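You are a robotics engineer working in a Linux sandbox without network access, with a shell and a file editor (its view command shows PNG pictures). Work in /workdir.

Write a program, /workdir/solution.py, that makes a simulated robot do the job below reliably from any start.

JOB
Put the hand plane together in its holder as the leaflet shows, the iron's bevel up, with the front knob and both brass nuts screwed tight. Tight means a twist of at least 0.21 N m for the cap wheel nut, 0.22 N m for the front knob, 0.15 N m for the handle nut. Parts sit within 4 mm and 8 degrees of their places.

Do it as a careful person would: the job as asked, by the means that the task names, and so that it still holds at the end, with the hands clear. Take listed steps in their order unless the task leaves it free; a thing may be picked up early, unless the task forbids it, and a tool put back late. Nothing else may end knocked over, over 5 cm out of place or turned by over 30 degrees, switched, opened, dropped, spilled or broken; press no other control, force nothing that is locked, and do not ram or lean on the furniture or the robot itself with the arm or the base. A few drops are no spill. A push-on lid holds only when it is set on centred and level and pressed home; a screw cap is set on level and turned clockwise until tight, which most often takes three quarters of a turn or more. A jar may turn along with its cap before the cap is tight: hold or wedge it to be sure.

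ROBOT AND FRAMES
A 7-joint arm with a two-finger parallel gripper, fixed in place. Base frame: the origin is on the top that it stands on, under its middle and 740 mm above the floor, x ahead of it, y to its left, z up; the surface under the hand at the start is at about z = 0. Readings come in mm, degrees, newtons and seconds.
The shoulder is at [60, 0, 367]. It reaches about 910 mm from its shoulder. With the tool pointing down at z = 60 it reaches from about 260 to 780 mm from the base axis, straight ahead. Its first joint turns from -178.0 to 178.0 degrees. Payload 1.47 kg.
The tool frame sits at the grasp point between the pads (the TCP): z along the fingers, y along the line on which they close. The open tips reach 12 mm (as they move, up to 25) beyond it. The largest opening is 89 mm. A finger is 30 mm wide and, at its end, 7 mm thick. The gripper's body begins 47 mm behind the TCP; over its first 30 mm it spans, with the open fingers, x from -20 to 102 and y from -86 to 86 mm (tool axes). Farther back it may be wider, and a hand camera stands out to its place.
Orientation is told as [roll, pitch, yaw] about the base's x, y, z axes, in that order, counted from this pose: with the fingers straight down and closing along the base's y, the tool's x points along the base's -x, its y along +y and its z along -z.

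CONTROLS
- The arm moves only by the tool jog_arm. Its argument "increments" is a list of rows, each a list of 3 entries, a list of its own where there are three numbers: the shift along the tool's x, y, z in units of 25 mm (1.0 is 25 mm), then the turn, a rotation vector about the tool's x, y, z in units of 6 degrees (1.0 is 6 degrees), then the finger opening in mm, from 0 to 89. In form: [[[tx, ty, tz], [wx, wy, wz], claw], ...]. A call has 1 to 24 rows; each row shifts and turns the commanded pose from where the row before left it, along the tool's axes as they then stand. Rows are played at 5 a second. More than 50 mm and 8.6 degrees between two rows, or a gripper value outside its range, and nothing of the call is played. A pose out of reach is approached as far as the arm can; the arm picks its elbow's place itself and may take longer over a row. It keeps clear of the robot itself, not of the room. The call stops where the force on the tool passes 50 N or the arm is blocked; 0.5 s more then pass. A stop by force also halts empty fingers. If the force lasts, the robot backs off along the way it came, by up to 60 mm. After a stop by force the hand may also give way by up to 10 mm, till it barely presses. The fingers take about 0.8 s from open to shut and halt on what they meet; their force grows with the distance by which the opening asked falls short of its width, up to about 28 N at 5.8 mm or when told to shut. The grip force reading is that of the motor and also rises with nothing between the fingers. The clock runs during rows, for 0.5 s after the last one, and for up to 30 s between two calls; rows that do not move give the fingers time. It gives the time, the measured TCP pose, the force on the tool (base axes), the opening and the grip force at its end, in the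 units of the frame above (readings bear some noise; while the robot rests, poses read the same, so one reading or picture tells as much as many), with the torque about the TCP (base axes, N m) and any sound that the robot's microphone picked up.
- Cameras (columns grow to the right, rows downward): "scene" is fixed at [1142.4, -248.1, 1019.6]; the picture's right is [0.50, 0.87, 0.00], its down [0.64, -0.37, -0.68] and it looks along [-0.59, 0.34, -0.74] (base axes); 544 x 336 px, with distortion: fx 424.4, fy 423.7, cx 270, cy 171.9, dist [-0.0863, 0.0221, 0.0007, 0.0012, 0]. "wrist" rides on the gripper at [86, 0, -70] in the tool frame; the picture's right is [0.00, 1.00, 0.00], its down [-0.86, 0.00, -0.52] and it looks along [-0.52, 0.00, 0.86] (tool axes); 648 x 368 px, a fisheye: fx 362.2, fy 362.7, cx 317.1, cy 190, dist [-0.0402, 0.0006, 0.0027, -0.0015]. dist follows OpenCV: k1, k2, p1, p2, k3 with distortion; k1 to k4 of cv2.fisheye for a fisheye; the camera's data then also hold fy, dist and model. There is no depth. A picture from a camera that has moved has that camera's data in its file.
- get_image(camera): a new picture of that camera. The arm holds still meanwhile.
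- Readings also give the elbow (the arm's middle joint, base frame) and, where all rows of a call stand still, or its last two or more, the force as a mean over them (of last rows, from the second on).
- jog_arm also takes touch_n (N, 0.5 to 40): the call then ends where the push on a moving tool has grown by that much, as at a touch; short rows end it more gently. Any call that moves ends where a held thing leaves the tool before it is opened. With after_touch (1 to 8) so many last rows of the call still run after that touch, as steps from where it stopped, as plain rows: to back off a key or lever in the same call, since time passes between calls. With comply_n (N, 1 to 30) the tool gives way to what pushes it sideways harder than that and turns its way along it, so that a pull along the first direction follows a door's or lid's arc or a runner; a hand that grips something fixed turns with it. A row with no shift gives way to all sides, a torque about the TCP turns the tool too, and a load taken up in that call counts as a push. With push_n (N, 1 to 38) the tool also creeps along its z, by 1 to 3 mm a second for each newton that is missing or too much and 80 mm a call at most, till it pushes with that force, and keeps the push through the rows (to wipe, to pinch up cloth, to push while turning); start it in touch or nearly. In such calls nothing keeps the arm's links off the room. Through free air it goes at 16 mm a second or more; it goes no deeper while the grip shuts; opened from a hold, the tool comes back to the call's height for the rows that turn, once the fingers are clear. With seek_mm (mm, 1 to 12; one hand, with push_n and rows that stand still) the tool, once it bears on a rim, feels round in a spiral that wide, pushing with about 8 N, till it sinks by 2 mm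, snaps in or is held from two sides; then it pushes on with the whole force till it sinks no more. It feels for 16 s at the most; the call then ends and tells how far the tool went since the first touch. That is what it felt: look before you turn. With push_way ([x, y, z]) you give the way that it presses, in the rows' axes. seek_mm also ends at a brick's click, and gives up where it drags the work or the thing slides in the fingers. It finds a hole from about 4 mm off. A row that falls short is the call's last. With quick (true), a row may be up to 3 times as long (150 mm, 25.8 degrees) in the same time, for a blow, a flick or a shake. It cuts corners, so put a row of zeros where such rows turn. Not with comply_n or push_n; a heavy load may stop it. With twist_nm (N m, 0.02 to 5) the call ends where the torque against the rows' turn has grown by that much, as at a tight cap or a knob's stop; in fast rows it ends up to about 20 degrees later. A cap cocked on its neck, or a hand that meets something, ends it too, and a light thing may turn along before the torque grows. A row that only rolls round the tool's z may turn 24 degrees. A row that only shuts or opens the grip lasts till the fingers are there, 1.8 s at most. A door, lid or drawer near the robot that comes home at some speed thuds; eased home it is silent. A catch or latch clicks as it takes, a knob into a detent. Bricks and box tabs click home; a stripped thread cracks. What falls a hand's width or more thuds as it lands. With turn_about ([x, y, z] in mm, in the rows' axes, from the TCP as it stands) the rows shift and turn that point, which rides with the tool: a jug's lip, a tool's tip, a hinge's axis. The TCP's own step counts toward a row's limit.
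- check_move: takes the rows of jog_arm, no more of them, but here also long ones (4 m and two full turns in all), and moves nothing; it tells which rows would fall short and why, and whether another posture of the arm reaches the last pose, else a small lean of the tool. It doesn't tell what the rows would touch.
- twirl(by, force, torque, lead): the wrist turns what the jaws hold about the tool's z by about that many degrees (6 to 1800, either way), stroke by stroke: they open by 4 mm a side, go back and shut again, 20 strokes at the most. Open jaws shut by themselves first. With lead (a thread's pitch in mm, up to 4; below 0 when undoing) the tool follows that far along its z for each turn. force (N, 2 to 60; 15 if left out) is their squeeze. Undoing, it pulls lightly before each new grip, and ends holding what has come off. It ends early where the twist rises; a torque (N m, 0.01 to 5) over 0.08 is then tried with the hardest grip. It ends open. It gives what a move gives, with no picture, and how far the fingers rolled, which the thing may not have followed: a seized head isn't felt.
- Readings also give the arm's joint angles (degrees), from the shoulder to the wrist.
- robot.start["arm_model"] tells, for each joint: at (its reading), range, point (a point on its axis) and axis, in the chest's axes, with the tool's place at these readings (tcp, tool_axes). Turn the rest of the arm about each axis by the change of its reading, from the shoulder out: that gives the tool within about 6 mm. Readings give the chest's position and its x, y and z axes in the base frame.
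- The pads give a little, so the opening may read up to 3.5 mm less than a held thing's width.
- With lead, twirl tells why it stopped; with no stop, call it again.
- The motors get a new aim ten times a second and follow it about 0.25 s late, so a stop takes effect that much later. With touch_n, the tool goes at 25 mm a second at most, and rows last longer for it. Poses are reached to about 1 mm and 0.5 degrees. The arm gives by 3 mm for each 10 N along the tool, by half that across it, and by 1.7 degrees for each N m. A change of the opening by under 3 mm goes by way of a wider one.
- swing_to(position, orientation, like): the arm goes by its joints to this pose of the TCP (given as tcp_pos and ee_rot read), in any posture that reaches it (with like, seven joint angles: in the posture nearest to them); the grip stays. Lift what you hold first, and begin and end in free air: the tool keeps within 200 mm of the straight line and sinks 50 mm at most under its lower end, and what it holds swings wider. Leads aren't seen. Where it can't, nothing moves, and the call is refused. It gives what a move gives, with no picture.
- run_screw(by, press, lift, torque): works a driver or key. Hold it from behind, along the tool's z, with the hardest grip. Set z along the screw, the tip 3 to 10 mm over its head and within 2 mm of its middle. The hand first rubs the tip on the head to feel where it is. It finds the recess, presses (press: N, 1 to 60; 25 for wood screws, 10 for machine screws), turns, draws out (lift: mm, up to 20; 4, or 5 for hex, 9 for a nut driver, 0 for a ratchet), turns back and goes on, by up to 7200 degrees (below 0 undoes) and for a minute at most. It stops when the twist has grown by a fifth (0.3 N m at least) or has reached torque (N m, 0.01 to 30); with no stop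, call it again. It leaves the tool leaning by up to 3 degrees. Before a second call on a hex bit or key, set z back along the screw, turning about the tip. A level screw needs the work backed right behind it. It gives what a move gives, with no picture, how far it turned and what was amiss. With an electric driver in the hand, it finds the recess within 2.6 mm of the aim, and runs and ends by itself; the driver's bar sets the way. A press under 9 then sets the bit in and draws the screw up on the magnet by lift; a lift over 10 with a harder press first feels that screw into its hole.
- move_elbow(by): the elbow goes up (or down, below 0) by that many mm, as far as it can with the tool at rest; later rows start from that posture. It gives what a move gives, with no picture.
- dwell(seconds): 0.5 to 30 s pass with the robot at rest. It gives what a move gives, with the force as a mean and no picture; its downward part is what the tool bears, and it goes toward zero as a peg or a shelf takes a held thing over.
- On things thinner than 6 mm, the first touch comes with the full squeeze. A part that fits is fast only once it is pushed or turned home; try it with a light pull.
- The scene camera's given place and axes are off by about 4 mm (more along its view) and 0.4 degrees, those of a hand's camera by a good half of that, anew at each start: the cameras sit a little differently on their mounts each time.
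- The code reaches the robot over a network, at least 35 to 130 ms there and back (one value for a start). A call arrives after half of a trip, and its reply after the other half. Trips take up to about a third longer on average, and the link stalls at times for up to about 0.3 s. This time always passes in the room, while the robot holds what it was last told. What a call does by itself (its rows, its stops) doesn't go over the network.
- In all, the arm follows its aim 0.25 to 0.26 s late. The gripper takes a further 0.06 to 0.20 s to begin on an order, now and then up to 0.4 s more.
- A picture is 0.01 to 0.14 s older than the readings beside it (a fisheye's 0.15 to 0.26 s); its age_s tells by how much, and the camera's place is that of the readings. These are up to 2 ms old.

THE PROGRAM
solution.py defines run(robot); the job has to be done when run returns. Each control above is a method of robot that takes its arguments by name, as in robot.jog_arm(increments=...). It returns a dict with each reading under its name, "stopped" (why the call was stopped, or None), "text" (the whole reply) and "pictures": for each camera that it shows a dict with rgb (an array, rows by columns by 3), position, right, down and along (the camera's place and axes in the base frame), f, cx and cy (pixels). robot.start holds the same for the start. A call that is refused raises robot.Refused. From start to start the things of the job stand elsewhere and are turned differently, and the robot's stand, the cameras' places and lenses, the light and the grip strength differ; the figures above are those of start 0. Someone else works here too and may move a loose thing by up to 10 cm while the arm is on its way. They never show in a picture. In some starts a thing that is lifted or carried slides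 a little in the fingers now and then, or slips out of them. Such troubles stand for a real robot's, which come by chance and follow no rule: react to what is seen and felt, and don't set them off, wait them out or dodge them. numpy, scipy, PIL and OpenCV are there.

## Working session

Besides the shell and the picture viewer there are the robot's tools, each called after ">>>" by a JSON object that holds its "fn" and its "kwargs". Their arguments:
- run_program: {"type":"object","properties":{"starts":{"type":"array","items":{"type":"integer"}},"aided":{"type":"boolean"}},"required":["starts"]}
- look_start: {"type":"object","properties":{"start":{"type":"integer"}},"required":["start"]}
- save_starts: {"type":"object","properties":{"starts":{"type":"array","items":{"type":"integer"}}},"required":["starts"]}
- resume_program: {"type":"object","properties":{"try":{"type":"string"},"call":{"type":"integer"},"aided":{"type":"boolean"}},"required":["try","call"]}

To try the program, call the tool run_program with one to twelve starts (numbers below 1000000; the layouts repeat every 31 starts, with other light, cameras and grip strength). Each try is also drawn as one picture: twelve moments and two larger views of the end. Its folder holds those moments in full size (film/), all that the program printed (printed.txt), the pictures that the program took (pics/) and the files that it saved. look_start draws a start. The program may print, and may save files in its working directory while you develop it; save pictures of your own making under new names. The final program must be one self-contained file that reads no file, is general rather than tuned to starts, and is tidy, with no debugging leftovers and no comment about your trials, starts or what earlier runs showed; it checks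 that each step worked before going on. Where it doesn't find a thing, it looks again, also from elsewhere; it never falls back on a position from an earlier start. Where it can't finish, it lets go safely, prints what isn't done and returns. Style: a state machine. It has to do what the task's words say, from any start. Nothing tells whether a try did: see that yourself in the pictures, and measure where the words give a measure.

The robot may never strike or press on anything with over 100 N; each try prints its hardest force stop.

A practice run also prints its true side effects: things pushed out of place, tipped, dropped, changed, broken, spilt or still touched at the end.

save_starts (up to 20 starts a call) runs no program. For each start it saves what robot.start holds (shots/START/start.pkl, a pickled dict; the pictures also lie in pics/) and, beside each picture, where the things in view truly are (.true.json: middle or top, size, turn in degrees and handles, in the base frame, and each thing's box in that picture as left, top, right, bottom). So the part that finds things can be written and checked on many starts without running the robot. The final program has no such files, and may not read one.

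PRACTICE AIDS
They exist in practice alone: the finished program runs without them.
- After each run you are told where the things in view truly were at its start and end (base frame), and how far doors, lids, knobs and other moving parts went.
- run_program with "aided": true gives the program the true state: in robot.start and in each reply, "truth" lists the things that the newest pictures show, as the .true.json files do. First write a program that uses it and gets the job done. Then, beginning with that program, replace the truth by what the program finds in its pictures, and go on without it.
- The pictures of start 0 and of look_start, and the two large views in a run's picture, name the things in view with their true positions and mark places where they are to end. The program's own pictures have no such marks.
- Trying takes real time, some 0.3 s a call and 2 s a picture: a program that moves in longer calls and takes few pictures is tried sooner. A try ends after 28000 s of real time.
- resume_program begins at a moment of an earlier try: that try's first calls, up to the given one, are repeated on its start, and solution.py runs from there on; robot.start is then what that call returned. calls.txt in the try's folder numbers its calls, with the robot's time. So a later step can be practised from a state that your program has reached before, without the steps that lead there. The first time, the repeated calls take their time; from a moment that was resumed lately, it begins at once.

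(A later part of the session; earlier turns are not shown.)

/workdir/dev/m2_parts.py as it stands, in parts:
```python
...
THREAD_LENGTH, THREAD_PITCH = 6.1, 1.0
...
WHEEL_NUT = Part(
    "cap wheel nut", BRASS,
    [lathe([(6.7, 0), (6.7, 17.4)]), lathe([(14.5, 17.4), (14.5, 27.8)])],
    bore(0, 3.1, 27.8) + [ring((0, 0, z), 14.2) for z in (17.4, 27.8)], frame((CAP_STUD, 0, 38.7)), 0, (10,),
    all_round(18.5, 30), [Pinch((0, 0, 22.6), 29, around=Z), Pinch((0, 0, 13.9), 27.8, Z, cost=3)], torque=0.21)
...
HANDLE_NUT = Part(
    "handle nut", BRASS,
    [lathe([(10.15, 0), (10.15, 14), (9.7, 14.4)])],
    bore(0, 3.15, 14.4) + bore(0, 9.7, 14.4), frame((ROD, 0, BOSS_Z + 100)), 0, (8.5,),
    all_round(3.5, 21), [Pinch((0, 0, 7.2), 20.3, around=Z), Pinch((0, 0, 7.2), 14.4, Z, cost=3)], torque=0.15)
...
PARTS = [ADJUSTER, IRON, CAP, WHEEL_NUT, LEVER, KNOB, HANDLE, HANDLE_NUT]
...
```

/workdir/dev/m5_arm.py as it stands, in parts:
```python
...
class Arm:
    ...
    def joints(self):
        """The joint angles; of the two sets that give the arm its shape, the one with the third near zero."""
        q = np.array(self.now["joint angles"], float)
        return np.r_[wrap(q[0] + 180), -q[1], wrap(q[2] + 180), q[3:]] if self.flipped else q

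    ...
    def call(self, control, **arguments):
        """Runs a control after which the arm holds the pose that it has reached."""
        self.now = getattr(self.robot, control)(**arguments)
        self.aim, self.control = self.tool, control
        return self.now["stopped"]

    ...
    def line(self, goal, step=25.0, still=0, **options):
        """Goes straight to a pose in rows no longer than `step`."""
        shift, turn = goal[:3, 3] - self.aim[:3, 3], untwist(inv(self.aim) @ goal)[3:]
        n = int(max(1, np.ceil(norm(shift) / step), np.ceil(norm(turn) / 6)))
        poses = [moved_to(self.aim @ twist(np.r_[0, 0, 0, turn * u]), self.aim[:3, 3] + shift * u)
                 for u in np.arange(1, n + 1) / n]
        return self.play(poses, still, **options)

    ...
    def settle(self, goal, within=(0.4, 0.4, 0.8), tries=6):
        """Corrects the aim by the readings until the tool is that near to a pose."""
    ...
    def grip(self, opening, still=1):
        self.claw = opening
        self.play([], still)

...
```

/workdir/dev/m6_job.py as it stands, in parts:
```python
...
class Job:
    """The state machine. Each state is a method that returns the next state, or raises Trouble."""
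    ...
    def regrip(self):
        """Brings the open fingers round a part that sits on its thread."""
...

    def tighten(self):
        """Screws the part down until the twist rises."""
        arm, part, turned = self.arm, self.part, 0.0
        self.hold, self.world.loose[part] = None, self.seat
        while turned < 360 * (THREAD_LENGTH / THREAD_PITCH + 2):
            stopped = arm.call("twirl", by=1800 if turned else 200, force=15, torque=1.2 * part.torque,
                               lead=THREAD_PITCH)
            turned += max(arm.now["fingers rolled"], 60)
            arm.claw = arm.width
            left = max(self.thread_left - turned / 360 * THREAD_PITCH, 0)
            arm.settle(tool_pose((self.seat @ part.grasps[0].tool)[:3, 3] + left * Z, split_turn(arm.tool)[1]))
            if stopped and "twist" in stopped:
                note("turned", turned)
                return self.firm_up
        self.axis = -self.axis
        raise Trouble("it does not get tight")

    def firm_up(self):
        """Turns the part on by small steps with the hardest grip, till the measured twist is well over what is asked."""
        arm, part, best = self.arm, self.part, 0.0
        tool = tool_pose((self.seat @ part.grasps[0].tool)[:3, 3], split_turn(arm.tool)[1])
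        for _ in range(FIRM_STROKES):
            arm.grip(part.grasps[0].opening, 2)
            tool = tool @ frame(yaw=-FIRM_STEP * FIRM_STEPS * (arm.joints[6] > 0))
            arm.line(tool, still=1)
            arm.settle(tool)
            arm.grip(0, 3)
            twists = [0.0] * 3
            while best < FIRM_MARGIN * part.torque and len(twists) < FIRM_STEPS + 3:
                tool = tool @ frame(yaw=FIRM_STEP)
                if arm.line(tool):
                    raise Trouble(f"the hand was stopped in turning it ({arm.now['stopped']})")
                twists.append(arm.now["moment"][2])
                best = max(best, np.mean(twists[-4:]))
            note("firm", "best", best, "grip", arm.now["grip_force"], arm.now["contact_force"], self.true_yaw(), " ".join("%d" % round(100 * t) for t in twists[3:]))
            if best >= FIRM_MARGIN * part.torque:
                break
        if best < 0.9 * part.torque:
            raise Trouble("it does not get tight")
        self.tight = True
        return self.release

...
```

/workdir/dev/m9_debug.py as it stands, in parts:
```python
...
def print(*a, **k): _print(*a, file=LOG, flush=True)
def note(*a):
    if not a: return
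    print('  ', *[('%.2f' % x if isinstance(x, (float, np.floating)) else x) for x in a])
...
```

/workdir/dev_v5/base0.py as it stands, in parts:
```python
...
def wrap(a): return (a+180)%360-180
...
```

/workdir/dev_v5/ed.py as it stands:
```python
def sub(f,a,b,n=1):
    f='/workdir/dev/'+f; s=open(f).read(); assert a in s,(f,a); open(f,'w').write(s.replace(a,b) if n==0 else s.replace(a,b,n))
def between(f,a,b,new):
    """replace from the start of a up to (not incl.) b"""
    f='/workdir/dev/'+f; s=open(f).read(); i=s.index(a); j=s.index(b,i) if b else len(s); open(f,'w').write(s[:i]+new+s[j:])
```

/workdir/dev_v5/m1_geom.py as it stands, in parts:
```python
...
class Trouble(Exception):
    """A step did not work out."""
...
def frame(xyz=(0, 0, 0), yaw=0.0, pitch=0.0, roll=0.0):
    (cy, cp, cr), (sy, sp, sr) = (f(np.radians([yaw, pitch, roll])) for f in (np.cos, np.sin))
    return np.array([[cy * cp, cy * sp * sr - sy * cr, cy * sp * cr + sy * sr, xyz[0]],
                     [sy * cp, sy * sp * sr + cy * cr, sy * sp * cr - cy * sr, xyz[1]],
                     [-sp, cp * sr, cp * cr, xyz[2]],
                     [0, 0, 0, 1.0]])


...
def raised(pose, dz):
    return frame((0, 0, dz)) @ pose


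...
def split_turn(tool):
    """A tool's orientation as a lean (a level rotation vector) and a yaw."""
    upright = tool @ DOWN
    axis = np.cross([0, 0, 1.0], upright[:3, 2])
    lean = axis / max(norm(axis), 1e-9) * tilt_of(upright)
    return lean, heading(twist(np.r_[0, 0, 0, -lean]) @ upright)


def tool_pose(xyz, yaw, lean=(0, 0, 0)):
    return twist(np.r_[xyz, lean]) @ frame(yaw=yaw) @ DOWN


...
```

```bash
cd /workdir; sed -n 288,312p dev/m6_job.py; cat dev/m5_arm.py; cat dev/m9_debug.py
```

```text
            if any(self.travel(hover_over(tool, h), grasp.opening) for h in (100, 70)) and arm.reaches(tool):
                break
        else:
            return self.nudge
        self.grasp, self.stood = grasp, world.stands(part, pose)
        note("grasp", grasp in part.grasps, "w", grasp.width, "lean", tilt_of(pose @ grasp.tool @ DOWN), "cost", grasp.cost, "stood", self.stood)
        if not self.stood:
            return self.pick
        view = arm.look()
        seen = self.take_stock([view], 0.5).get(part)
        if seen is None:
            return self.search
        turn = 0 if part.round else wrap(2 * (heading(seen) - heading(pose))) / 2
        if norm((seen - pose)[:3, 3]) > 12 or abs(turn) > 12:
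            return self.size_up
        self.locate(view, frame(seen[:3, 3], heading(pose) + turn))
        return self.pick

    def nudge(self):
        """Pushes a part that the fingers cannot take towards open room."""
        arm, world, part = self.arm, self.world, self.part
        for first, last in itertools.islice(pushes(world, part, world.loose[part]), 8):
            if self.travel(raised(first, 50), 0):
                break
        else:


# ---------------------------------------------------------------- moving

class Arm:
    """The arm and its hand; `aim` is the pose that it was last told to take."""

    def __init__(self, robot):
        self.robot, self.now, self.mount = robot, robot.start, NOMINAL_MOUNT
        self.aim, self.claw, self.control = self.tool, 89.0, None

    @property
    def tool(self):
        return frame(self.now["tcp_pos"], *self.now["ee_rot"][::-1]) @ DOWN

    @property
    def joints(self):
        """The joint angles; of the two sets that give the arm its shape, the one with the third near zero."""
        q = np.array(self.now["joint angles"], float)
        return np.r_[wrap(q[0] + 180), -q[1], wrap(q[2] + 180), q[3:]] if self.flipped else q

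    @property
    def flipped(self):
        """Whether the shoulder has turned over, which leaves its joints little room."""
        return abs(self.now["joint angles"][2]) >= 90

    @property
    def width(self):
        return self.now["gripper_width"]

    def call(self, control, **arguments):
        """Runs a control after which the arm holds the pose that it has reached."""
        self.now = getattr(self.robot, control)(**arguments)
        self.aim, self.control = self.tool, control
        return self.now["stopped"]

    def play(self, poses, still=0, **options):
        """Goes through the poses, with a pause at each sharp corner. Returns why it stopped, or None."""
        steps, last, before = [], self.aim, np.zeros(3)
        for pose in poses:
            shift = pose[:3, 3] - last[:3, 3]
            if min(norm(shift), norm(before)) > 12 and shift @ before < 0.7 * norm(shift) * norm(before):
                steps.append(np.zeros(6))
            steps.append(untwist(inv(last) @ pose))
            last, before = pose, shift
        rows = [[(s[:3] / 25).tolist(), (s[3:] / 6).tolist(), float(self.claw)] for s in steps + [np.zeros(6)] * still]
        for first in range(0, len(rows), 24):
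            if self.call("jog_arm", increments=rows[first:first + 24], **options):
                return self.now["stopped"]
        self.aim = last
        return None

    def line(self, goal, step=25.0, still=0, **options):
        """Goes straight to a pose in rows no longer than `step`."""
        shift, turn = goal[:3, 3] - self.aim[:3, 3], untwist(inv(self.aim) @ goal)[3:]
        n = int(max(1, np.ceil(norm(shift) / step), np.ceil(norm(turn) / 6)))
        poses = [moved_to(self.aim @ twist(np.r_[0, 0, 0, turn * u]), self.aim[:3, 3] + shift * u)
                 for u in np.arange(1, n + 1) / n]
        return self.play(poses, still, **options)

    def reaches(self, goal):
        """Whether the robot would go straight to a pose."""
        step = untwist(inv(self.aim) @ goal)
        row = [(step[:3] / 25).tolist(), (step[3:] / 6).tolist(), float(self.claw)]
        return "fall short" not in self.robot.check_move(increments=[row])["text"]

    def settle(self, goal, within=(0.4, 0.4, 0.8), tries=6):
        """Corrects the aim by the readings until the tool is that near to a pose."""
        for _ in range(tries):
            error = untwist(inv(self.tool) @ goal)
            if np.all(np.abs(error[:3]) <= within) and norm(error[3:]) < 0.3:
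                break
            self.aim = moved_to(self.tool, self.tool[:3, 3] + 0.2 * (goal[:3, 3] - self.tool[:3, 3]))
            self.line(goal, still=1)
        self.aim = goal

    def close_in(self, poses):
        """Goes through the poses, and corrects the aim by the mean error of the readings at them."""
        for count, pose in enumerate(poses, 1):
            if self.line(pose, 10, still=int(count == 1), touch_n=15):
                return
            self.aim = pose @ twist(untwist(inv(pose) @ self.tool) / count)

    def grip(self, opening, still=1):
        self.claw = opening
        self.play([], still)

    def look(self):
        picture = self.robot.get_image(camera="wrist")["pictures"]["wrist"]
        return View(picture, self.tool, self.mount, self.width)


def camera_pose(target, yaw, elevation, distance):
    """The tool's pose at which the wrist camera looks down at a point from that angle and distance."""
    tool = frame(yaw=yaw, pitch=elevation - 58.85) @ DOWN
    camera = tool @ NOMINAL_MOUNT
    return moved_to(tool, np.asarray(target) - camera[:3, 2] * distance - camera[:3, 3])




# ================================================================ DEV ONLY
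import pickle, io, base64, traceback, time, zlib
np.set_printoptions(suppress=True, precision=2, linewidth=200)
DBG = dict(calls=0, t=0, views=[], shows=[], truth={}, snaps={}, state='', dropped={}, exams=[])
_print = print
LOG = open('log.txt', 'w')
def print(*a, **k): _print(*a, file=LOG, flush=True)
def note(*a):
    if not a: return
    print('  ', *[('%.2f' % x if isinstance(x, (float, np.floating)) else x) for x in a])
def show(view, part, pose):
    DBG['shows'].append((getattr(view, 'index', -1), part.name, pose, DBG['state']))
def brief(o):
    skip = ('joint angles', 'elbow', 'chest', 'contact_force', 'grip_force', 'joints allow')
    return ' | '.join(l for l in o['text'].split('\n') if not l.startswith(skip))[:600]
class Spy:
    def __init__(s, r): s.r = r; s.start = r.start; s.Refused = r.Refused
    def __getattr__(s, n):
        def f(**k):
            DBG['calls'] += 1
            if n == 'twirl' and FAST:
                k['by'] = 100 if k['by'] > 100 else 6
                o = s.r.twirl(**k); o['stopped'] = 'twist (skipped)'; return o
            o = getattr(s.r, n)(**k)
            DBG['t'] = o.get('t', DBG['t'])
            for t in o.get('truth') or []: DBG['truth'][t['name']] = t
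            if n in ('twirl',) or 'push_n' in k or 'twist_nm' in k or 'sound' in o['text'] or 'hear' in o['text']: print('    #%d %s %s' % (DBG['calls'], n, {a: b for a, b in k.items() if a != 'increments'}), brief(o))
            elif o.get('stopped'): print('    #%d stopped' % DBG['calls'], o['stopped'][:50 if 'as was asked' in o['stopped'] else 300])
            return o
        return f
_look = Arm.look
def look(self):
    v = _look(self); v.index = len(DBG['views'])
    DBG['views'].append(dict(picture=v.lens, tool=v.tool, opening=v.opening, state=DBG['state'], call=DBG['calls'], truth=dict(DBG['truth'])))
    if DBG['truth'] and DBG.get('part') and not DBG['state'].startswith(('find_h','surv','calib')):
        t = DBG['truth'].get(DBG['part'])
        j = DBG.get('job')
        if t and j is not None and j.held is not None:
            P = v.tool @ j.held; c = apply(P, j.part.middle)
            print('      truth-held', np.round(np.array(t['centre']) - c, 1), 'yaw %.0f tilt %s/%.0f' % (wrap(t['yaw'] - heading(P)), t['tilt'], tilt_of(P)))
        elif t and t != DBG.get('said'): print('      truth', t['name'], t['centre'], t['yaw'], t['tilt'], t['foot_top_z']); DBG['said'] = t
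    return v
Arm.look = look
_OBJ = {p.name: p for p in PARTS}
for p in PARTS:
    for i, g in enumerate(p.grasps): _OBJ['%s/%d' % (p.name, i)] = g
_OBJ.update(Hold=Hold, Grasp=Grasp)
_IDS = {id(o): k for k, o in _OBJ.items()}
class Pk(pickle.Pickler):
    def persistent_id(s, o): return _IDS.get(id(o))
class Un(pickle.Unpickler):
    def persistent_load(s, k): return _OBJ[k]
def dumps(x):
    b = io.BytesIO(); Pk(b).dump(x); return b.getvalue()
_find_pose = find_pose
def find_pose(views, world, part, spot):
    DBG['exams'].append(dumps(dict(views=[(v.index, v.before and v.before.index) for v in views], part=part, spot=spot, call=DBG['calls'], truth=DBG['truth'].get(part.name),
                                   world={k: v for k, v in vars(world).items() if k != 'chain'})))
    print('   exam', len(DBG['exams']) - 1)
    return _find_pose(views, world, part, spot)
def snapshot(job, state):
    j = {k: v for k, v in vars(job).items() if k not in ('arm', 'world', 'robot', 'views', 'record') and not isinstance(v, View) and not callable(v)}
    DBG['snaps'][DBG['calls']] = dumps(dict(state=state.__name__, job=j, record=[v.index for v in job.record], dropped=DBG['dropped'], world={k: v for k, v in vars(job.world).items() if k != 'chain'}, chain=vars(job.world.chain),
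                    arm=dict(aim=job.arm.aim, claw=job.arm.claw, mount=job.arm.mount, now={k: v for k, v in job.arm.now.items() if k not in ('pictures', 'truth')})))
_play = Arm.play
def play(self, poses, still=0, **o):
    # test of the recovery: let go of the part somewhere on the carry
    j = DBG.get('job')
    if DROP and DBG['state'].startswith('carry') and len(poses) > 1 and j.part.name not in DBG['dropped'] and (DROP_PARTS is None or PARTS.index(j.part) in DROP_PARTS):
        rng = np.random.default_rng(int(abs(j.world.holder[0, 3]) * 1000 + DBG['calls'] + SEED))
        k = min(len(poses) - 1, int(len(poses) * rng.uniform(*DROP)))
        DBG['dropped'][j.part.name] = 1
        _play(self, poses[:k]); self.claw = min(self.width + 12, 89)
        _play(self, poses[k:k + 1], 2); self.claw = 0; _play(self, [], 3)
        print('   DROPPED at', k, 'of', len(poses), self.tool[:3, 3], 'plane', apply(inv(j.world.plane), self.tool[:3, 3]))
        self.now['stopped'] = 'test drop'; return 'test drop'
    return _play(self, poses, still, **o)
Arm.play = play
_follow = Hold.follow
def follow(self, view):
    match = _follow(self, view); j = DBG['job']
    note("hold", self.tipped, self.slid, "match", match, "width", j.arm.width, "gap", j.gap())
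    show(view, j.part, view.tool @ self.pose)
    return match
Hold.follow = follow
def true_yaw(self):
    if not DBG['truth']: return None
    for cam in ('wrist', 'scene'):
        r = self.robot.r.get_image(camera=cam); DBG['calls'] += 1; a = [t['yaw'] for t in r.get('truth', []) if t['name'] == self.part.name]
        if a:
            first = [v['truth'][self.part.name]['yaw'] for v in DBG['views'] if v['state'] == 'insert ' + self.part.name and self.part.name in v['truth']]
            return 'total %.0f' % wrap(first[-1] - a[0]) if first else a[0]
Job.true_yaw = true_yaw
_firm = Job.firm_up
def firm_up(self):
    note('before firm', self.true_yaw()); return _firm(self)
Job.firm_up = firm_up
_in_seat = Job.in_seat
Job.in_seat = lambda s, pose, above=0.0: _in_seat(s, pose, THREAD_LENGTH + 1 if FAST and s.part.round else above)
class Halt(BaseException): pass
def watch(job):
    def wrapped(name):
        f = getattr(Job, name)
        def g(self):
            part = self.part.name if len(self.world.fitted) < 8 else '-'
            DBG['state'] = name + ' ' + part; DBG['part'] = part
            snapshot(self, g)
            print('[%d t=%.0f v%d] %s' % (DBG['calls'], DBG['t'], len(DBG['views']), DBG['state']))
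            if STOP and DBG['state'].startswith(STOP) and DBG['calls'] != DBG.get('first'): raise Halt()
            try: return f(self)
            except (Trouble, self.robot.Refused) as e:
                if 'test drop' not in str(e):
                    print('   TROUBLE', DBG['state'], e); DBG['troubles'] = DBG.get('troubles', 0) + 1
                    if self.setbacks + 1 >= MAXT: raise Halt()
                raise
            except Exception:
                print(traceback.format_exc()[-1500:]); raise Halt()
        g.__name__ = name
        setattr(Job, name, g)
    for n in STATES:
        if hasattr(Job, n): wrapped(n)
STATES = 'find_holder survey calibrate search approach pick carry insert tighten firm_up release regrip put_down recover give_up inspect nudge resume size_up'.split()
def run(robot):
    spy = Spy(robot)
    for t in robot.start.get('truth') or []: DBG['truth'][t['name']] = t
    try:
        if RESUME:
            d = Un(io.BytesIO(zlib.decompress(base64.b64decode(RESUME[1])))).load(); DBG['calls'] = DBG['first'] = RESUME[0]
            spy.start = d['arm']['now']; DBG['dropped'] = d.get('dropped', {})
            Chain.__init__ = lambda s, start: vars(s).update(d['chain'])
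            job = Job(spy); d['job'].pop('picks', 0); vars(job).update(d['job']); vars(job.world).update(d['world']); vars(job.arm).update(d['arm'])
            for v in pickle.loads(base64.b64decode(RESUME[2])):
                v['picture']['rgb'] = cv2.imdecode(v['picture']['rgb'], 1)
                job.record.append(View(v['picture'], v['tool'], job.arm.mount, v['opening'])); job.record[-1].index = len(DBG['views']); DBG['views'].append(v)
            first = d['state']
            if AT: DBG['calls'] = DBG['first'] = AT; job.arm.now = robot.start if 'tcp_pos' in robot.start else robot.dwell(seconds=0.5); job.arm.aim = job.arm.tool
        else:
            job = Job(spy); first = 'find_holder'
        DBG['part'] = job.part.name if len(job.world.fitted) < 8 else None
        watch(job)
        DBG['job'] = job
        if EXPERIMENT: EXPERIMENT(job)
        else: job.run(getattr(job, first))
    except Halt:
        pass
    except Exception:
        print(traceback.format_exc()[-1500:])
    print('END calls', DBG['calls'], 't', DBG['t'], 'pictures', len(DBG['views']), 'cpu %.0f' % time.process_time())
    j = DBG.get('job')
    print('FITTED', len(j.world.fitted), 'troubles', DBG.get('troubles', 0))
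    L = open('log.txt').read().split('\n')
    _print(' ; '.join(l.strip()[:70] for l in L if 'TROUBLE' in l or 'Error' in l or l.startswith(('FITTED', 'END')))[-400:])
    for v in DBG['views']:
        v['picture'] = dict(v['picture'], rgb=cv2.imencode('.png', v['picture']['rgb'])[1])
    pickle.dump(dict(views=DBG['views'], shows=DBG['shows'], snaps=DBG['snaps'], exams=DBG['exams'], mount=j.arm.mount, plane=j.world.plane, holder=j.world.holder, leaflet=j.world.leaflet), open('dbg.pkl', 'wb'))
EXPERIMENT = None
```

```bash
cd /workdir; grep -n "twirl" runs/039_start75/log.txt | sed 's/.*fingers rolled/fingers rolled/' | cut -c1-400; echo; for s in 15 30 76 84 85 86 87 88 89 90 91; do echo == $s; grep -A12 "tighten handle nut" runs/039_start$s/log.txt | grep twirl | sed 's/.*fingers rolled/rolled/' | cut -c1-250; done
```

```text
fingers rolled: 200.0 | strokes: 2
fingers rolled: 940.0 | strokes: 6
fingers rolled: 900.0 | strokes: 6
fingers rolled: 541.0 | strokes: 8
fingers rolled: 545.0 | strokes: 9 | stopped: the twist at the wrist rose to the torque asked for
fingers rolled: 200.0 | strokes: 2
fingers rolled: 940.0 | strokes: 6
fingers rolled: 900.0 | strokes: 6
fingers rolled: 135.0 | strokes: 3 | stopped: the twist at the wrist rose to the torque asked for
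fingers rolled: 200.0 | strokes: 2
fingers rolled: 1130.0 | strokes: 7
fingers rolled: 1037.0 | strokes: 8
fingers rolled: 418.0 | strokes: 9
fingers rolled: 522.0 | strokes: 7

== 15
rolled: 200.0 | strokes: 2
rolled: 1100.0 | strokes: 7
rolled: 999.0 | strokes: 9
rolled: 43.0 | strokes: 2 | stopped: the twist at the wrist rose to the torque asked for
== 30
rolled: 200.0 | strokes: 2
rolled: 1120.0 | strokes: 7
rolled: 851.0 | strokes: 8 | stopped: the twist at the wrist rose to the torque asked for
== 76
rolled: 200.0 | strokes: 2
rolled: 1110.0 | strokes: 7
rolled: 863.0 | strokes: 8 | stopped: the twist at the wrist rose to the torque asked for
== 84
rolled: 200.0 | strokes: 2
rolled: 1120.0 | strokes: 7
rolled: 858.0 | strokes: 7 | stopped: the twist at the wrist rose to the torque asked for
== 85
rolled: 200.0 | strokes: 2
rolled: 1040.0 | strokes: 7
rolled: 929.0 | strokes: 8 | stopped: the twist at the wrist rose to the torque asked for
== 86
rolled: 200.0 | strokes: 2
rolled: 1130.0 | strokes: 7
rolled: 826.0 | strokes: 7 | stopped: the twist at the wrist rose to the torque asked for
== 87
rolled: 200.0 | strokes: 2
rolled: 1130.0 | strokes: 7
rolled: 837.0 | strokes: 7 | stopped: the twist at the wrist rose to the torque asked for
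== 88
rolled: 200.0 | strokes: 2
rolled: 1130.0 | strokes: 7
rolled: 839.0 | strokes: 8 | stopped: the twist at the wrist rose to the torque asked for
== 89
rolled: 200.0 | strokes: 2
rolled: 1110.0 | strokes: 7
rolled: 863.0 | strokes: 8 | stopped: the twist at the wrist rose to the torque asked for
== 90
rolled: 200.0 | strokes: 2
rolled: 1100.0 | strokes: 7
rolled: 851.0 | strokes: 7 | stopped: the twist at the wrist rose to the torque asked for
== 91
rolled: 200.0 | strokes: 2
rolled: 1130.0 | strokes: 7
rolled: 826.0 | strokes: 7 | stopped: the twist at the wrist rose to the torque asked for
```

```bash
cd /workdir/dev; cat t26.py; cat t27.py; python3 t26.py 39 2>&1 | tail -40; grep -h -A3 "firm_up handle nut" ../runs/039_start*/log.txt | grep -v firm_up | cut -c1-200
```

```text
import pickle,glob,sys,re
for g in sys.argv[1:]:
  for d in sorted(glob.glob('/workdir/runs/%s*'%g)):
    try: D=pickle.load(open(d+'/dbg.pkl','rb'))
    except Exception: continue
    grip=[l.split()[2] for l in open(d+'/log.txt') if 'gripped' in l][-1:]
    out=[]
    for name in ('cap wheel nut','front knob','handle nut'):
        V=D['views']; ins=[i for i,v in enumerate(V) if v['state']=='insert '+name]; insp=[i for i,v in enumerate(V) if v['state']=='inspect '+name]
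        if not ins or not insp or name not in V[ins[-1]]['truth']: out.append('   -    '); continue
        a=V[ins[-1]]['truth'][name]; b=V[insp[-1]]['truth'][name]
        out.append('%4.0f z%3.0f'%((a['yaw']-b['yaw']+180)%360-180,a['centre'][2]))
    print(d.split('/')[-1].ljust(12),grip,' | '.join(out))
import pickle,glob,sys
for g in sys.argv[1:]:
  for d in sorted(glob.glob('/workdir/runs/%s*'%g)):
    try: D=pickle.load(open(d+'/dbg.pkl','rb'))
    except Exception: continue
    print(d.split('/')[-1],end=' ')
    for name in ('cap wheel nut','front knob','handle nut'):
        V=D['views']; ins=[i for i,v in enumerate(V) if v['state']=='insert '+name]
        if not ins: continue
        seq=[]
        for v in V[ins[-1]:]:
            t=v['truth'].get(name)
            if t and (not seq or seq[-1]!=t['yaw']): seq.append(t['yaw'])
        print(' |',' '.join('%.0f'%y for y in seq),end='')
    print(' || left', [l.split('(')[1].split(',')[0] for l in open(d+'/log.txt') if 'as left' in l][::-1])
   before firm total 12
   firm best 0.12 grip 20.30 [-0.2, 0.1, 0.5] total 14 3 8 7 5 1 4 10 12 7 9 11 9 13 12 13 11 13 5 4 4 7 10 11 12
   firm best 0.13 grip 19.70 [-0.9, -2.6, 0.8] total 15 6 6 10 8 5 3 9 7 8 10 14 14 12 11 8 9 6 7 11 10 7 7 13 14
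--
   before firm total 11
   firm best 0.14 grip 21.10 [-1.4, -3.4, 1.4] total 12 11 9 13 15 11 14 16 12 13 12 11 7 8 8 5 6 0 7 6 12 12 13 14 12
   firm best 0.15 grip 21.20 [-0.6, -0.6, 0.3] total 14 11 14 6 11 16 17 15 8 14 12 10 8 8 5 3 6 3 3 4 7 10 12 13 14
--
   before firm total 14
   firm best 0.16 grip 27.90 [-0.4, -1.5, 2.7] total 15 17 16 7 11 10 6 5 11 11 14 15 13 15 14 20 13 12 15 8 8 8 10 13 16
   firm best 0.19 grip 27.80 [-0.4, 0.1, 1.0] total 17 14 13 15 10 8 8 4 6 7 7 7 10 19 18 19 18 20 15 17 13 11 12 10 15
--
   before firm total 10
   firm best 0.16 grip 27.50 [-1.9, -1.5, 0.0] total 12 9 13 6 10 11 13 11 10 17 17 10 18 12 10 11 12 8 7 8 5 9 7 9 12
   firm best 0.17 grip 27.90 [-2.2, -3.3, 0.5] total 14 11 11 3 11 8 14 14 19 18 13 15 13 22 13 16 18 12 10 9 6 4 6 5 6
--
   before firm total 15
   firm best 0.20 grip 25.50 [-0.2, 2.4, -1.5] total 17 16 13 13 13 16 17 9 14 11 14 14 22 18 19 22
[738 t=1598 v158] release handle nut
--
   before firm total 10
   firm best 0.16 grip 27.80 [-0.5, 2.5, -0.3] total 12 12 8 13 14 9 12 15 15 17 15 18 14 16 17 15 10 9 10 3 7 3 9 9 11
   firm best 0.17 grip 28.00 [3.7, 2.4, 0.4] total 14 12 0 8 8 8 9 16 13 15 15 15 23 11 14 17 11 12 8 13 7 8 5 7 9
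--
   before firm total 11
   firm best 0.18 grip 27.60 [-1.5, -2.6, 0.8] total 13 10 9 9 7 14 12 15 20 16 19 18 15 11 12 13 10 8 10 7 4 5 8 8 10
   firm best 0.20 grip 28.00 [-0.9, 0.1, 2.7] total 14 7 9 15 5 13 7 16 16 21 16 22 23
--
   before firm total 15
   firm best 0.21 grip 27.20 [-2.9, -1.3, 2.9] total 16 7 12 15 17 16 12 18 20 20 24
[627 t=1475 v143] release handle nut
--
   before firm total 14
   firm best 0.16 grip 27.50 [0.3, 0.8, 0.5] total 16 15 14 11 12 8 8 5 6 6 13 11 13 15 15 16 17 15 11 10 15 9 10 11 14
   firm best 0.18 grip 28.00 [0.5, -0.2, 0.9] total 17 22 18 11 11 10 12 11 10 4 12 13 13 11 16 17 16 18 20 11 18 17 11 11 7
--
   before firm total 10
   firm best 0.17 grip 27.30 [-1.1, 0.0, 0.5] total 13 6 9 9 13 11 12 12 15 17 20 13 17 20 16 14 12 12 7 5 3 6 9 11 7
   firm best 0.19 grip 27.80 [0.2, -1.6, -0.5] total 15 18 12 8 9 7 6 12 17 17 17 20 23 14 17 17 16 13 14 0 6 3 4 8 10
--
   before firm total 13
   firm best 0.20 grip 27.80 [-0.1, 0.1, 0.9] total 14 18 18 15 18 21 26
[463 t=1156 v103] release handle nut
```

```bash
cd /workdir/dev; python3 t26.py 039 2>&1 | tail -40; python3 t26.py 036 | tail -14; python3 - <<'E'
import pickle
D=pickle.load(open('/workdir/runs/039_start75/dbg.pkl','rb'))
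for i,v in enumerate(D['views']):
    if i>=149 and 'handle nut' in v['truth']:
        t=v['truth']['handle nut']; print(i,v['state'],t['yaw'],t['centre'], v['truth']['plane handle']['yaw'])
    if i>165: break
E
grep -h -A5 "firm_up handle nut" ../runs/039_start15/log.txt ../runs/039_start30/log.txt  ../runs/039_start84/log.txt| cut -c1-200; grep -A5 "firm_up cap" ../runs/039_start75/log.txt | cut -c1-200
```

```text
039_start15  ['19.60']   88 z 59 |   22 z 53 |   16 z131
039_start30  ['20.50']   93 z 59 |   18 z 53 |   17 z131
039_start75  ['23.10']   98 z 59 |   55 z 55 |    -    
039_start76  ['27.80']   88 z 59 |   17 z 53 |   20 z131
039_start84  ['28.00']   81 z 59 |   20 z 53 |   17 z131
039_start85  ['25.90']   70 z 59 |   57 z 54 |   17 z131
039_start86  ['27.80']   86 z 59 |   24 z 53 |   17 z131
039_start87  ['27.30']   93 z 59 |   22 z 53 |   14 z131
039_start88  ['28.40']   93 z 59 |   20 z 53 |   16 z131
039_start89  ['27.90']   88 z 59 |   22 z 53 |   20 z131
039_start90  ['28.00']   72 z 59 |   22 z 53 |   18 z131
039_start91  ['27.90']   72 z 59 |   21 z 53 |   14 z131
036_start15  ['20.00']   74 z 59 |   23 z 53 |   11 z131
036_start30  ['20.70']   76 z 59 |   24 z 53 |   11 z131
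036_start74  ['28.40']   78 z 59 |   23 z 53 |   13 z131
036_start75  ['23.20']   54 z 59 |   20 z 53 |   11 z131
036_start76  ['28.30']   56 z 59 |   25 z 54 |   13 z131
036_start77  ['27.90']   78 z 59 |   29 z 53 |   13 z131
036_start78  ['27.80']   79 z 59 |   21 z 53 |   16 z131
036_start79  ['28.30']   92 z 59 |   22 z 53 |   14 z131
036_start80  ['27.90']   79 z 59 |   23 z 53 |   15 z131
036_start81  ['27.80']   89 z 59 |   31 z 53 |   14 z131
036_start82  ['28.00']   77 z 59 |   20 z 53 |   15 z131
036_start83  ['26.20']   73 z 59 |   25 z 53 |   11 z131
149 pick handle nut -85.0 [619.0, -249.0, 8.0] -45.0
150 pick handle nut -84.0 [618.0, -249.0, 8.0] -45.0
151 insert handle nut -70.0 [570.0, -75.0, 149.0] -45.0
152 insert handle nut -70.0 [569.0, -75.0, 131.0] -45.0
153 insert handle nut -70.0 [569.0, -75.0, 131.0] -45.0
154 search handle nut -85.0 [570.0, -74.0, 125.0] -45.0
155 search handle nut -85.0 [570.0, -74.0, 125.0] -45.0
156 search handle nut -85.0 [570.0, -74.0, 125.0] -45.0
157 search handle nut -85.0 [570.0, -74.0, 125.0] -45.0
158 search handle nut -85.0 [570.0, -74.0, 125.0] -45.0
159 search handle nut -85.0 [570.0, -74.0, 125.0] -45.0
160 pick handle nut -85.0 [570.0, -74.0, 125.0] -45.0
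161 pick handle nut -85.0 [570.0, -74.0, 125.0] -45.0
162 search handle nut -85.0 [569.0, -74.0, 125.0] -45.0
163 search handle nut -85.0 [569.0, -74.0, 125.0] -45.0
164 search handle nut -85.0 [569.0, -74.0, 125.0] -45.0
165 search handle nut -85.0 [569.0, -74.0, 125.0] -45.0
166 search handle nut -85.0 [569.0, -74.0, 125.0] -45.0
[737 t=1566 v133] firm_up handle nut
   before firm total 12
   firm best 0.12 grip 20.30 [-0.2, 0.1, 0.5] total 14 3 8 7 5 1 4 10 12 7 9 11 9 13 12 13 11 13 5 4 4 7 10 11 12
   firm best 0.13 grip 19.70 [-0.9, -2.6, 0.8] total 15 6 6 10 8 5 3 9 7 8 10 14 14 12 11 8 9 6 7 11 10 7 7 13 14
   firm best 0.13 grip 19.80 [-0.3, -0.2, -0.3] total 15 11 6 5 10 9 5 7 4 8 9 12 12 15 11 11 14 6 10 4 11 6 9 11 17
   firm best 0.14 grip 20.10 [-0.1, 0.2, 0.3] total 16 11 9 14 8 10 5 4 9 7 7 7 12 16 15 13 13 10 9 9 7 11 9 4 10
--
[555 t=1193 v95] firm_up handle nut
   before firm total 11
   firm best 0.14 grip 21.10 [-1.4, -3.4, 1.4] total 12 11 9 13 15 11 14 16 12 13 12 11 7 8 8 5 6 0 7 6 12 12 13 14 12
   firm best 0.15 grip 21.20 [-0.6, -0.6, 0.3] total 14 11 14 6 11 16 17 15 8 14 12 10 8 8 5 3 6 3 3 4 7 10 12 13 14
   firm best 0.16 grip 20.90 [-0.5, -0.2, 0.0] total 15 9 7 5 7 17 14 13 15 17 17 11 14 12 6 9 9 4 5 7 9 10 10 5 11
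   firm best 0.16 grip 20.40 [0.1, -3.0, 0.0] total 17 5 10 3 11 9 14 13 16 14 13 14 12 9 10 8 9 8 5 4 10 7 6 13 13
--
[683 t=1530 v147] firm_up handle nut
   before firm total 10
   firm best 0.16 grip 27.50 [-1.9, -1.5, 0.0] total 12 9 13 6 10 11 13 11 10 17 17 10 18 12 10 11 12 8 7 8 5 9 7 9 12
   firm best 0.17 grip 27.90 [-2.2, -3.3, 0.5] total 14 11 11 3 11 8 14 14 19 18 13 15 13 22 13 16 18 12 10 9 6 4 6 5 6
   firm best 0.19 grip 27.80 [0.0, -0.8, 0.4] total 16 12 12 10 15 5 10 10 12 10 16 17 19 19 21 17 16 8 10 9 10 0 6 8 9
   firm best 0.20 grip 28.10 [-1.0, -0.5, 0.7] total 17 12 12 11 11 4 7 10 13 15 13 18 23 15 19 21
[452 t=1044 v112] firm_up cap wheel nut
   before firm total 93
   firm best 0.18 grip 23.10 [-1.3, -1.0, 0.0] total 95 13 14 5 2 0 9 10 10 20 19 15 18 20 16 10 12 15 10 8 -10 -3 12 15 19
   firm best 0.21 grip 22.80 [-0.3, 0.3, -0.1] total 96 11 14 13 7 4 3 7 9 13 17 23 19 22 20 17 16 12 13 11 9 0 7 17 18
   firm best 0.21 grip 22.70 [-0.7, -1.0, -0.9] total 97 19 10 14 11 3 0 2 -1 8 15 14 24 24 17 13 15 12 17 10 8 4 2 11 10
   firm best 0.22 grip 23.00 [0.2, -0.9, 0.5] total 98 21 18 13 18 9 9 5 4 8 12 16 19 17 29 19 23 15 11 11 9 7 9 2 10
```

```bash
cd /workdir/dev; cat x7.py; cat build.py; cat ed.py; grep -n "firm_up\|tighten" ../runs/039_start15/log.txt
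```

```text
def EXPERIMENT(job):
    arm, world = job.arm, job.world
    job.run(job.find_holder)
    if len(world.fitted) < 8: return
    def yaw(part):
        for cam in ('wrist', 'scene'):
            r = arm.robot.get_image(camera=cam); a = [(t['yaw'], t['centre'][2]) for t in r.get('truth', []) if t['name'] == part.name]
            if a: return a[0]
    for part in (HANDLE_NUT, KNOB, WHEEL_NUT):
        Job.part = property(lambda s, part=part: part)
        world.fitted = [p for p in PARTS if p is not part]; world.loose = {part: job.seat}
        job.regrip()
        print('M', part.name, 'as left', yaw(part))
        def roll(step, n, **o):
            arm.now = arm.robot.jog_arm(increments=[[[0, 0, 0], [0, 0, step / 6], 0.0]] * n, **o); arm.aim = arm.tool
            return arm.now['stopped']
        def regrab():
            arm.aim = arm.tool; arm.grip(part.grasps[0].width + 8, 2); arm.grip(0, 3)
        regrab()
        y = yaw(part); roll(-2, 20); print('M  undone', yaw(part), 'grip', arm.now['grip_force'])
        if abs(wrap(yaw(part)[0] - y[0])) > 5:
          for T in (0.6, 0.8, 1.0, 1.0, 1.0, 1.2):
            regrab(); y0 = split_turn(arm.tool)[1]
            for k in range(3):
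                st = roll(0.5, 24, twist_nm=T * part.torque)
                if st: break
            print('M  T %.1fx' % T, 'rolled %.1f' % wrap(y0 - split_turn(arm.tool)[1]), bool(st), yaw(part))
        arm.grip(part.grasps[0].width + 10, 2); arm.line(raised(arm.tool, 50), 12)
    world.fitted = list(PARTS)
#!/usr/bin/env python3
"""build.py [stop=STATE] [resume=RUN:CALL] [exp=file] | final"""
import sys,glob,pickle,base64,zlib,re
A=dict(a.split('=',1) if '=' in a else (a,1) for a in sys.argv[1:])
src=''.join(open(f).read() for f in sorted(glob.glob('/workdir/dev/m[1-8]_*.py')))
if 'final' in A:
    src=re.sub(r'(?m)^ *(note|show)\(.*\n','',src)
else:
    src+=open('/workdir/dev/m9_debug.py').read()
    src+='STOP=%r\n'%A.get('stop')
    src+='FAST=%r\nMAXT=%d\n'%('fast' in A,int(A.get('maxt',99)))
    src+='DROP=%s\nDROP_PARTS=%s\nSEED=%s\n'%(A.get('drop'),'[%s]'%A['parts'] if 'parts' in A else None,A.get('seed',0))
    src+='AT=%d\n'%int(A.get('at',0))
    if 'resume' in A:
        r,c=A['resume'].split(':'); r,st=(r.split('.')+['*'])[:2]; d=pickle.load(open(glob.glob('/workdir/runs/%03d_start%s/dbg.pkl'%(int(r),st))[0],'rb'))
        import io
        class Un(pickle.Unpickler):
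            def persistent_load(s,k): return type('T',(),{})
        rec=[dict(d['views'][i],truth=None) for i in Un(io.BytesIO(d['snaps'][int(c)])).load().get('record',[])]
        import cv2
        for v in rec: v['picture']=dict(v['picture'],rgb=cv2.imencode('.jpg',cv2.imdecode(v['picture']['rgb'],1),[1,97,cv2.IMWRITE_JPEG_SAMPLING_FACTOR,cv2.IMWRITE_JPEG_SAMPLING_FACTOR_444])[1])
        src+='RESUME=(%d,%r,%r)\n'%(int(c),base64.b64encode(zlib.compress(d['snaps'][int(c)])).decode(),base64.b64encode(pickle.dumps(rec)).decode())
    else: src+='RESUME=None\n'
    if 'exp' in A: src+=open('/workdir/dev/'+A['exp']).read()
compile(src,'solution.py','exec')
open('/workdir/solution.py','w').write(src); print('built',len(src.splitlines()),'lines')
def sub(f,a,b,n=1):
    f='/workdir/dev/'+f; s=open(f).read(); assert a in s,(f,a); open(f,'w').write(s.replace(a,b) if n==0 else s.replace(a,b,n))
def between(f,a,b,new):
    """replace from the start of a up to (not incl.) b"""
    f='/workdir/dev/'+f; s=open(f).read(); i=s.index(a); j=s.index(b,i) if b else len(s); open(f,'w').write(s[:i]+new+s[j:])
216:[334 t=574 v83] tighten cap wheel nut
222:[354 t=763 v83] firm_up cap wheel nut
281:[570 t=991 v104] tighten front knob
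287:[586 t=1166 v104] firm_up front knob
377:[722 t=1369 v133] tighten handle nut
383:[737 t=1566 v133] firm_up handle nut
```

```bash
cd /workdir/dev; cp -r ../dev ../dev_v6 2>/dev/null; python3 - <<'E'
from ed import *
between('m6_job.py','    def tighten(self):','    def firm_up(self):','''    def tighten(self):
        """Screws the part down until the twist rises, or for more turns than its thread has."""
        arm, part, turned, stopped = self.arm, self.part, 0.0, None
        self.hold, self.world.loose[part] = None, self.seat
        while turned < 360 * (THREAD_LENGTH / THREAD_PITCH + 2) and "twist" not in (stopped or ""):
            stopped = arm.call("twirl", by=1800 if turned else 200, force=15, torque=1.2 * part.torque,
                               lead=THREAD_PITCH)
            turned += max(arm.now["fingers rolled"], 60)
            arm.claw = arm.width
            left = max(self.thread_left - turned / 360 * THREAD_PITCH, 0)
            arm.settle(tool_pose((self.seat @ part.grasps[0].tool)[:3, 3] + left * Z, split_turn(arm.tool)[1]))
        note("turned", turned)
        return self.firm_up

''')
sub('m6_job.py','''        if best < 0.9 * part.torque:
            raise Trouble("it does not get tight")
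''','''        if best < 0.6 * part.torque:
            self.axis = -self.axis
            raise Trouble("it does not get tight")
''')
E
cat > x8.py <<'E'
def EXPERIMENT(job):
    arm, world = job.arm, job.world
    def yaw(part):
        for cam in ('wrist', 'scene'):
            r = arm.robot.get_image(camera=cam); a = [(t['yaw'], t['centre'][2]) for t in r.get('truth', []) if t['name'] == part.name]
            if a: return a[0]
    for part in (HANDLE_NUT, WHEEL_NUT):
        Job.part = property(lambda s, part=part: part)
        if part is WHEEL_NUT:
            world.fitted = [p for p in PARTS if p is not part]; world.loose = {part: job.seat}
            job.regrip()
        else:
            print('M', 'after twirl', yaw(part))
            Job.true_yaw = lambda s: yaw(s.part)
            job.firm_up()
        print('M', part.name, 'as left', yaw(part))
        def roll(step, n, **o):
            arm.now = arm.robot.jog_arm(increments=[[[0, 0, 0], [0, 0, step / 6], 0.0]] * n, **o); arm.aim = arm.tool
            return arm.now['stopped']
        def regrab():
            arm.grip(part.grasps[0].opening, 2)
            tool = tool_pose((job.seat @ part.grasps[0].tool)[:3, 3], split_turn(arm.tool)[1])
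            if arm.joints[6] > 0: tool = tool @ frame(yaw=-100)
            arm.aim = arm.tool; arm.line(tool, still=1); arm.settle(tool); arm.grip(0, 3)
        for step, n in ((2, 24), (4, 20), (8, 12), (20, 5)):
            for T in (1.0, 1.2, 1.4, 1.7):
                regrab(); y0 = split_turn(arm.tool)[1]
                st = roll(step, n, twist_nm=T * part.torque)
                print('M  step', step, 'T %.1fx' % T, 'rolled %.1f' % wrap(y0 - split_turn(arm.tool)[1]), bool(st), arm.now['moment'][2], arm.now['grip_force'], yaw(part))
        arm.grip(part.grasps[0].width + 10, 2); arm.line(raised(arm.tool, 50), 12)
    world.fitted = list(PARTS)
E
./build.py resume=39.15:737 exp=x8.py
```

```text
built 2122 lines
```

>>> {"fn": "resume_program", "kwargs": {"try": "039_start15", "call": 737, "aided": true}}

```text
start 15: the program ran to its end; ended at 2073 s after 373 calls; force stops 0; side effects: none; picture: runs/040_start15/film.png
truly, at the start (base frame, mm): depth adjuster middle [565.0, 266.0, 10.0], turned 65.0 degrees; plane iron middle [275.0, 218.0, 16.0], turned 2.0 degrees; lever cap middle [256.0, 519.0, 10.0], turned -4.0 degrees; mouth lever middle [697.0, 194.0, 10.0], turned 161.0 degrees; plane handle middle [751.0, 424.0, 50.0], turned -85.0 degrees; cap wheel nut middle [376.0, 286.0, 14.0], turned -169.0 degrees; front knob middle [706.0, 285.0, 27.0], turned 176.0 degrees; handle nut middle [681.0, 145.0, 8.0], turned 8.0 degrees; plane body middle [500.0, 400.0, 67.0], turned 0.0 degrees; leaflet middle [542.0, 623.0, 133.0], turned 1.0 degrees
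truly, at the end (base frame, mm): depth adjuster middle [528.0, 400.0, 22.0], turned -1.0 degrees; plane iron middle [485.0, 400.0, 25.0], turned 0.0 degrees; lever cap middle [479.0, 400.0, 37.0], turned 0.0 degrees; mouth lever middle [383.0, 400.0, 28.0], turned 0.0 degrees; plane handle middle [606.0, 399.0, 68.0], turned -1.0 degrees; cap wheel nut middle [468.0, 400.0, 53.0], turned 119.0 degrees; front knob middle [395.0, 401.0, 47.0], turned 124.0 degrees; handle nut middle [606.0, 399.0, 125.0], turned 18.0 degrees; plane body middle [500.0, 400.0, 67.0], turned 0.0 degrees; leaflet middle [542.0, 624.0, 133.0], turned 1.0 degrees; iron rest middle [276.0, 218.0, 7.0], turned 2.0 degrees
END calls 1110 t 2073.2 pictures 3 cpu 3 ; FITTED 8 troubles 0
```

```bash
cd /workdir; cut -c1-200 runs/040_start15/log.txt | grep -v "^    #"
```

```text
M after twirl (27.0, 125.0)
[738 t=0 v3] firm_up handle nut
   before firm (27.0, 125.0)
   firm best 0.13 grip 19.90 [-0.6, 0.3, -0.8] (26.0, 125.0) 11 9 3 7 5 3 3 4 8 10 12 14 10 16 12 12 11 4 7 7 11 8 11 12
   firm best 0.13 grip 20.10 [0.7, 1.0, -1.3] (24.0, 125.0) 5 6 6 5 4 5 3 10 11 9 12 12 5 10 10 10 9 9 10 9 8 10 5 17
   firm best 0.13 grip 20.10 [-2.8, -0.1, 0.0] (24.0, 125.0) 7 7 10 6 5 8 6 7 11 6 12 15 13 8 12 11 13 7 9 8 4 6 9 11
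   firm best 0.14 grip 19.70 [0.7, -0.3, 0.6] (22.0, 125.0) 14 6 11 8 11 5 7 5 7 7 11 13 10 13 18 11 12 10 9 7 8 7 10 15
M handle nut as left (22.0, 125.0)
M  step 2 T 1.0x rolled 11.9 True -0.03 19.8 (22.0, 125.0)
M  step 2 T 1.2x rolled 47.5 False 0.17 19.8 (22.0, 125.0)
M  step 2 T 1.4x rolled 47.9 False 0.08 20.5 (21.0, 125.0)
M  step 2 T 1.7x rolled 47.9 False 0.12 19.9 (20.0, 125.0)
M  step 4 T 1.0x rolled 13.8 True -0.05 19.3 (20.0, 125.0)
M  step 4 T 1.2x rolled 79.7 False 0.12 20.4 (20.0, 125.0)
M  step 4 T 1.4x rolled 80.0 False 0.08 19.9 (19.0, 125.0)
M  step 4 T 1.7x rolled 80.3 False 0.07 20.0 (19.0, 125.0)
M  step 8 T 1.0x rolled 7.1 True -0.02 20.0 (19.0, 125.0)
M  step 8 T 1.2x rolled 12.0 True -0.02 19.4 (19.0, 125.0)
M  step 8 T 1.4x rolled 95.9 False 0.15 20.0 (19.0, 125.0)
M  step 8 T 1.7x rolled 95.7 False 0.14 20.0 (18.0, 125.0)
M  step 20 T 1.0x rolled 8.5 True 0.0 19.6 (18.0, 125.0)
M  step 20 T 1.2x rolled 100.0 False 0.05 20.1 (18.0, 125.0)
M  step 20 T 1.4x rolled 100.1 False 0.15 19.6 (18.0, 125.0)
M  step 20 T 1.7x rolled 100.2 False 0.05 19.8 (18.0, 125.0)
[989 t=1887 v3] regrip cap wheel nut
M cap wheel nut as left (136.0, 53.0)
M  step 2 T 1.0x rolled 11.6 True -0.08 19.7 (136.0, 53.0)
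M  step 2 T 1.2x rolled 11.9 True -0.11 19.6 (135.0, 53.0)
M  step 2 T 1.4x rolled 3.4 True -0.07 19.7 (132.0, 53.0)
M  step 2 T 1.7x rolled 47.5 False 0.25 19.5 (129.0, 53.0)
M  step 4 T 1.0x rolled 9.1 True -0.07 19.7 (129.0, 53.0)
M  step 4 T 1.2x rolled 1.5 True -0.08 19.6 (129.0, 53.0)
M  step 4 T 1.4x rolled 46.4 True -0.11 19.2 (128.0, 53.0)
M  step 4 T 1.7x rolled 79.7 False 0.12 19.3 (127.0, 53.0)
M  step 8 T 1.0x rolled 18.3 True -0.13 19.9 (127.0, 53.0)
M  step 8 T 1.2x rolled 23.5 True -0.05 19.7 (127.0, 53.0)
M  step 8 T 1.4x rolled 95.5 False 0.17 19.8 (126.0, 53.0)
M  step 8 T 1.7x rolled 95.7 False 0.25 20.0 (125.0, 53.0)
M  step 20 T 1.0x rolled 12.0 True -0.05 19.6 (124.0, 53.0)
M  step 20 T 1.2x rolled 99.3 False 0.3 19.9 (122.0, 53.0)
M  step 20 T 1.4x rolled 99.5 False 0.15 19.5 (120.0, 53.0)
M  step 20 T 1.7x rolled 99.9 False 0.14 20.0 (119.0, 53.0)
END calls 1110 t 2073.2 pictures 3 cpu 3
FITTED 8 troubles 0
```

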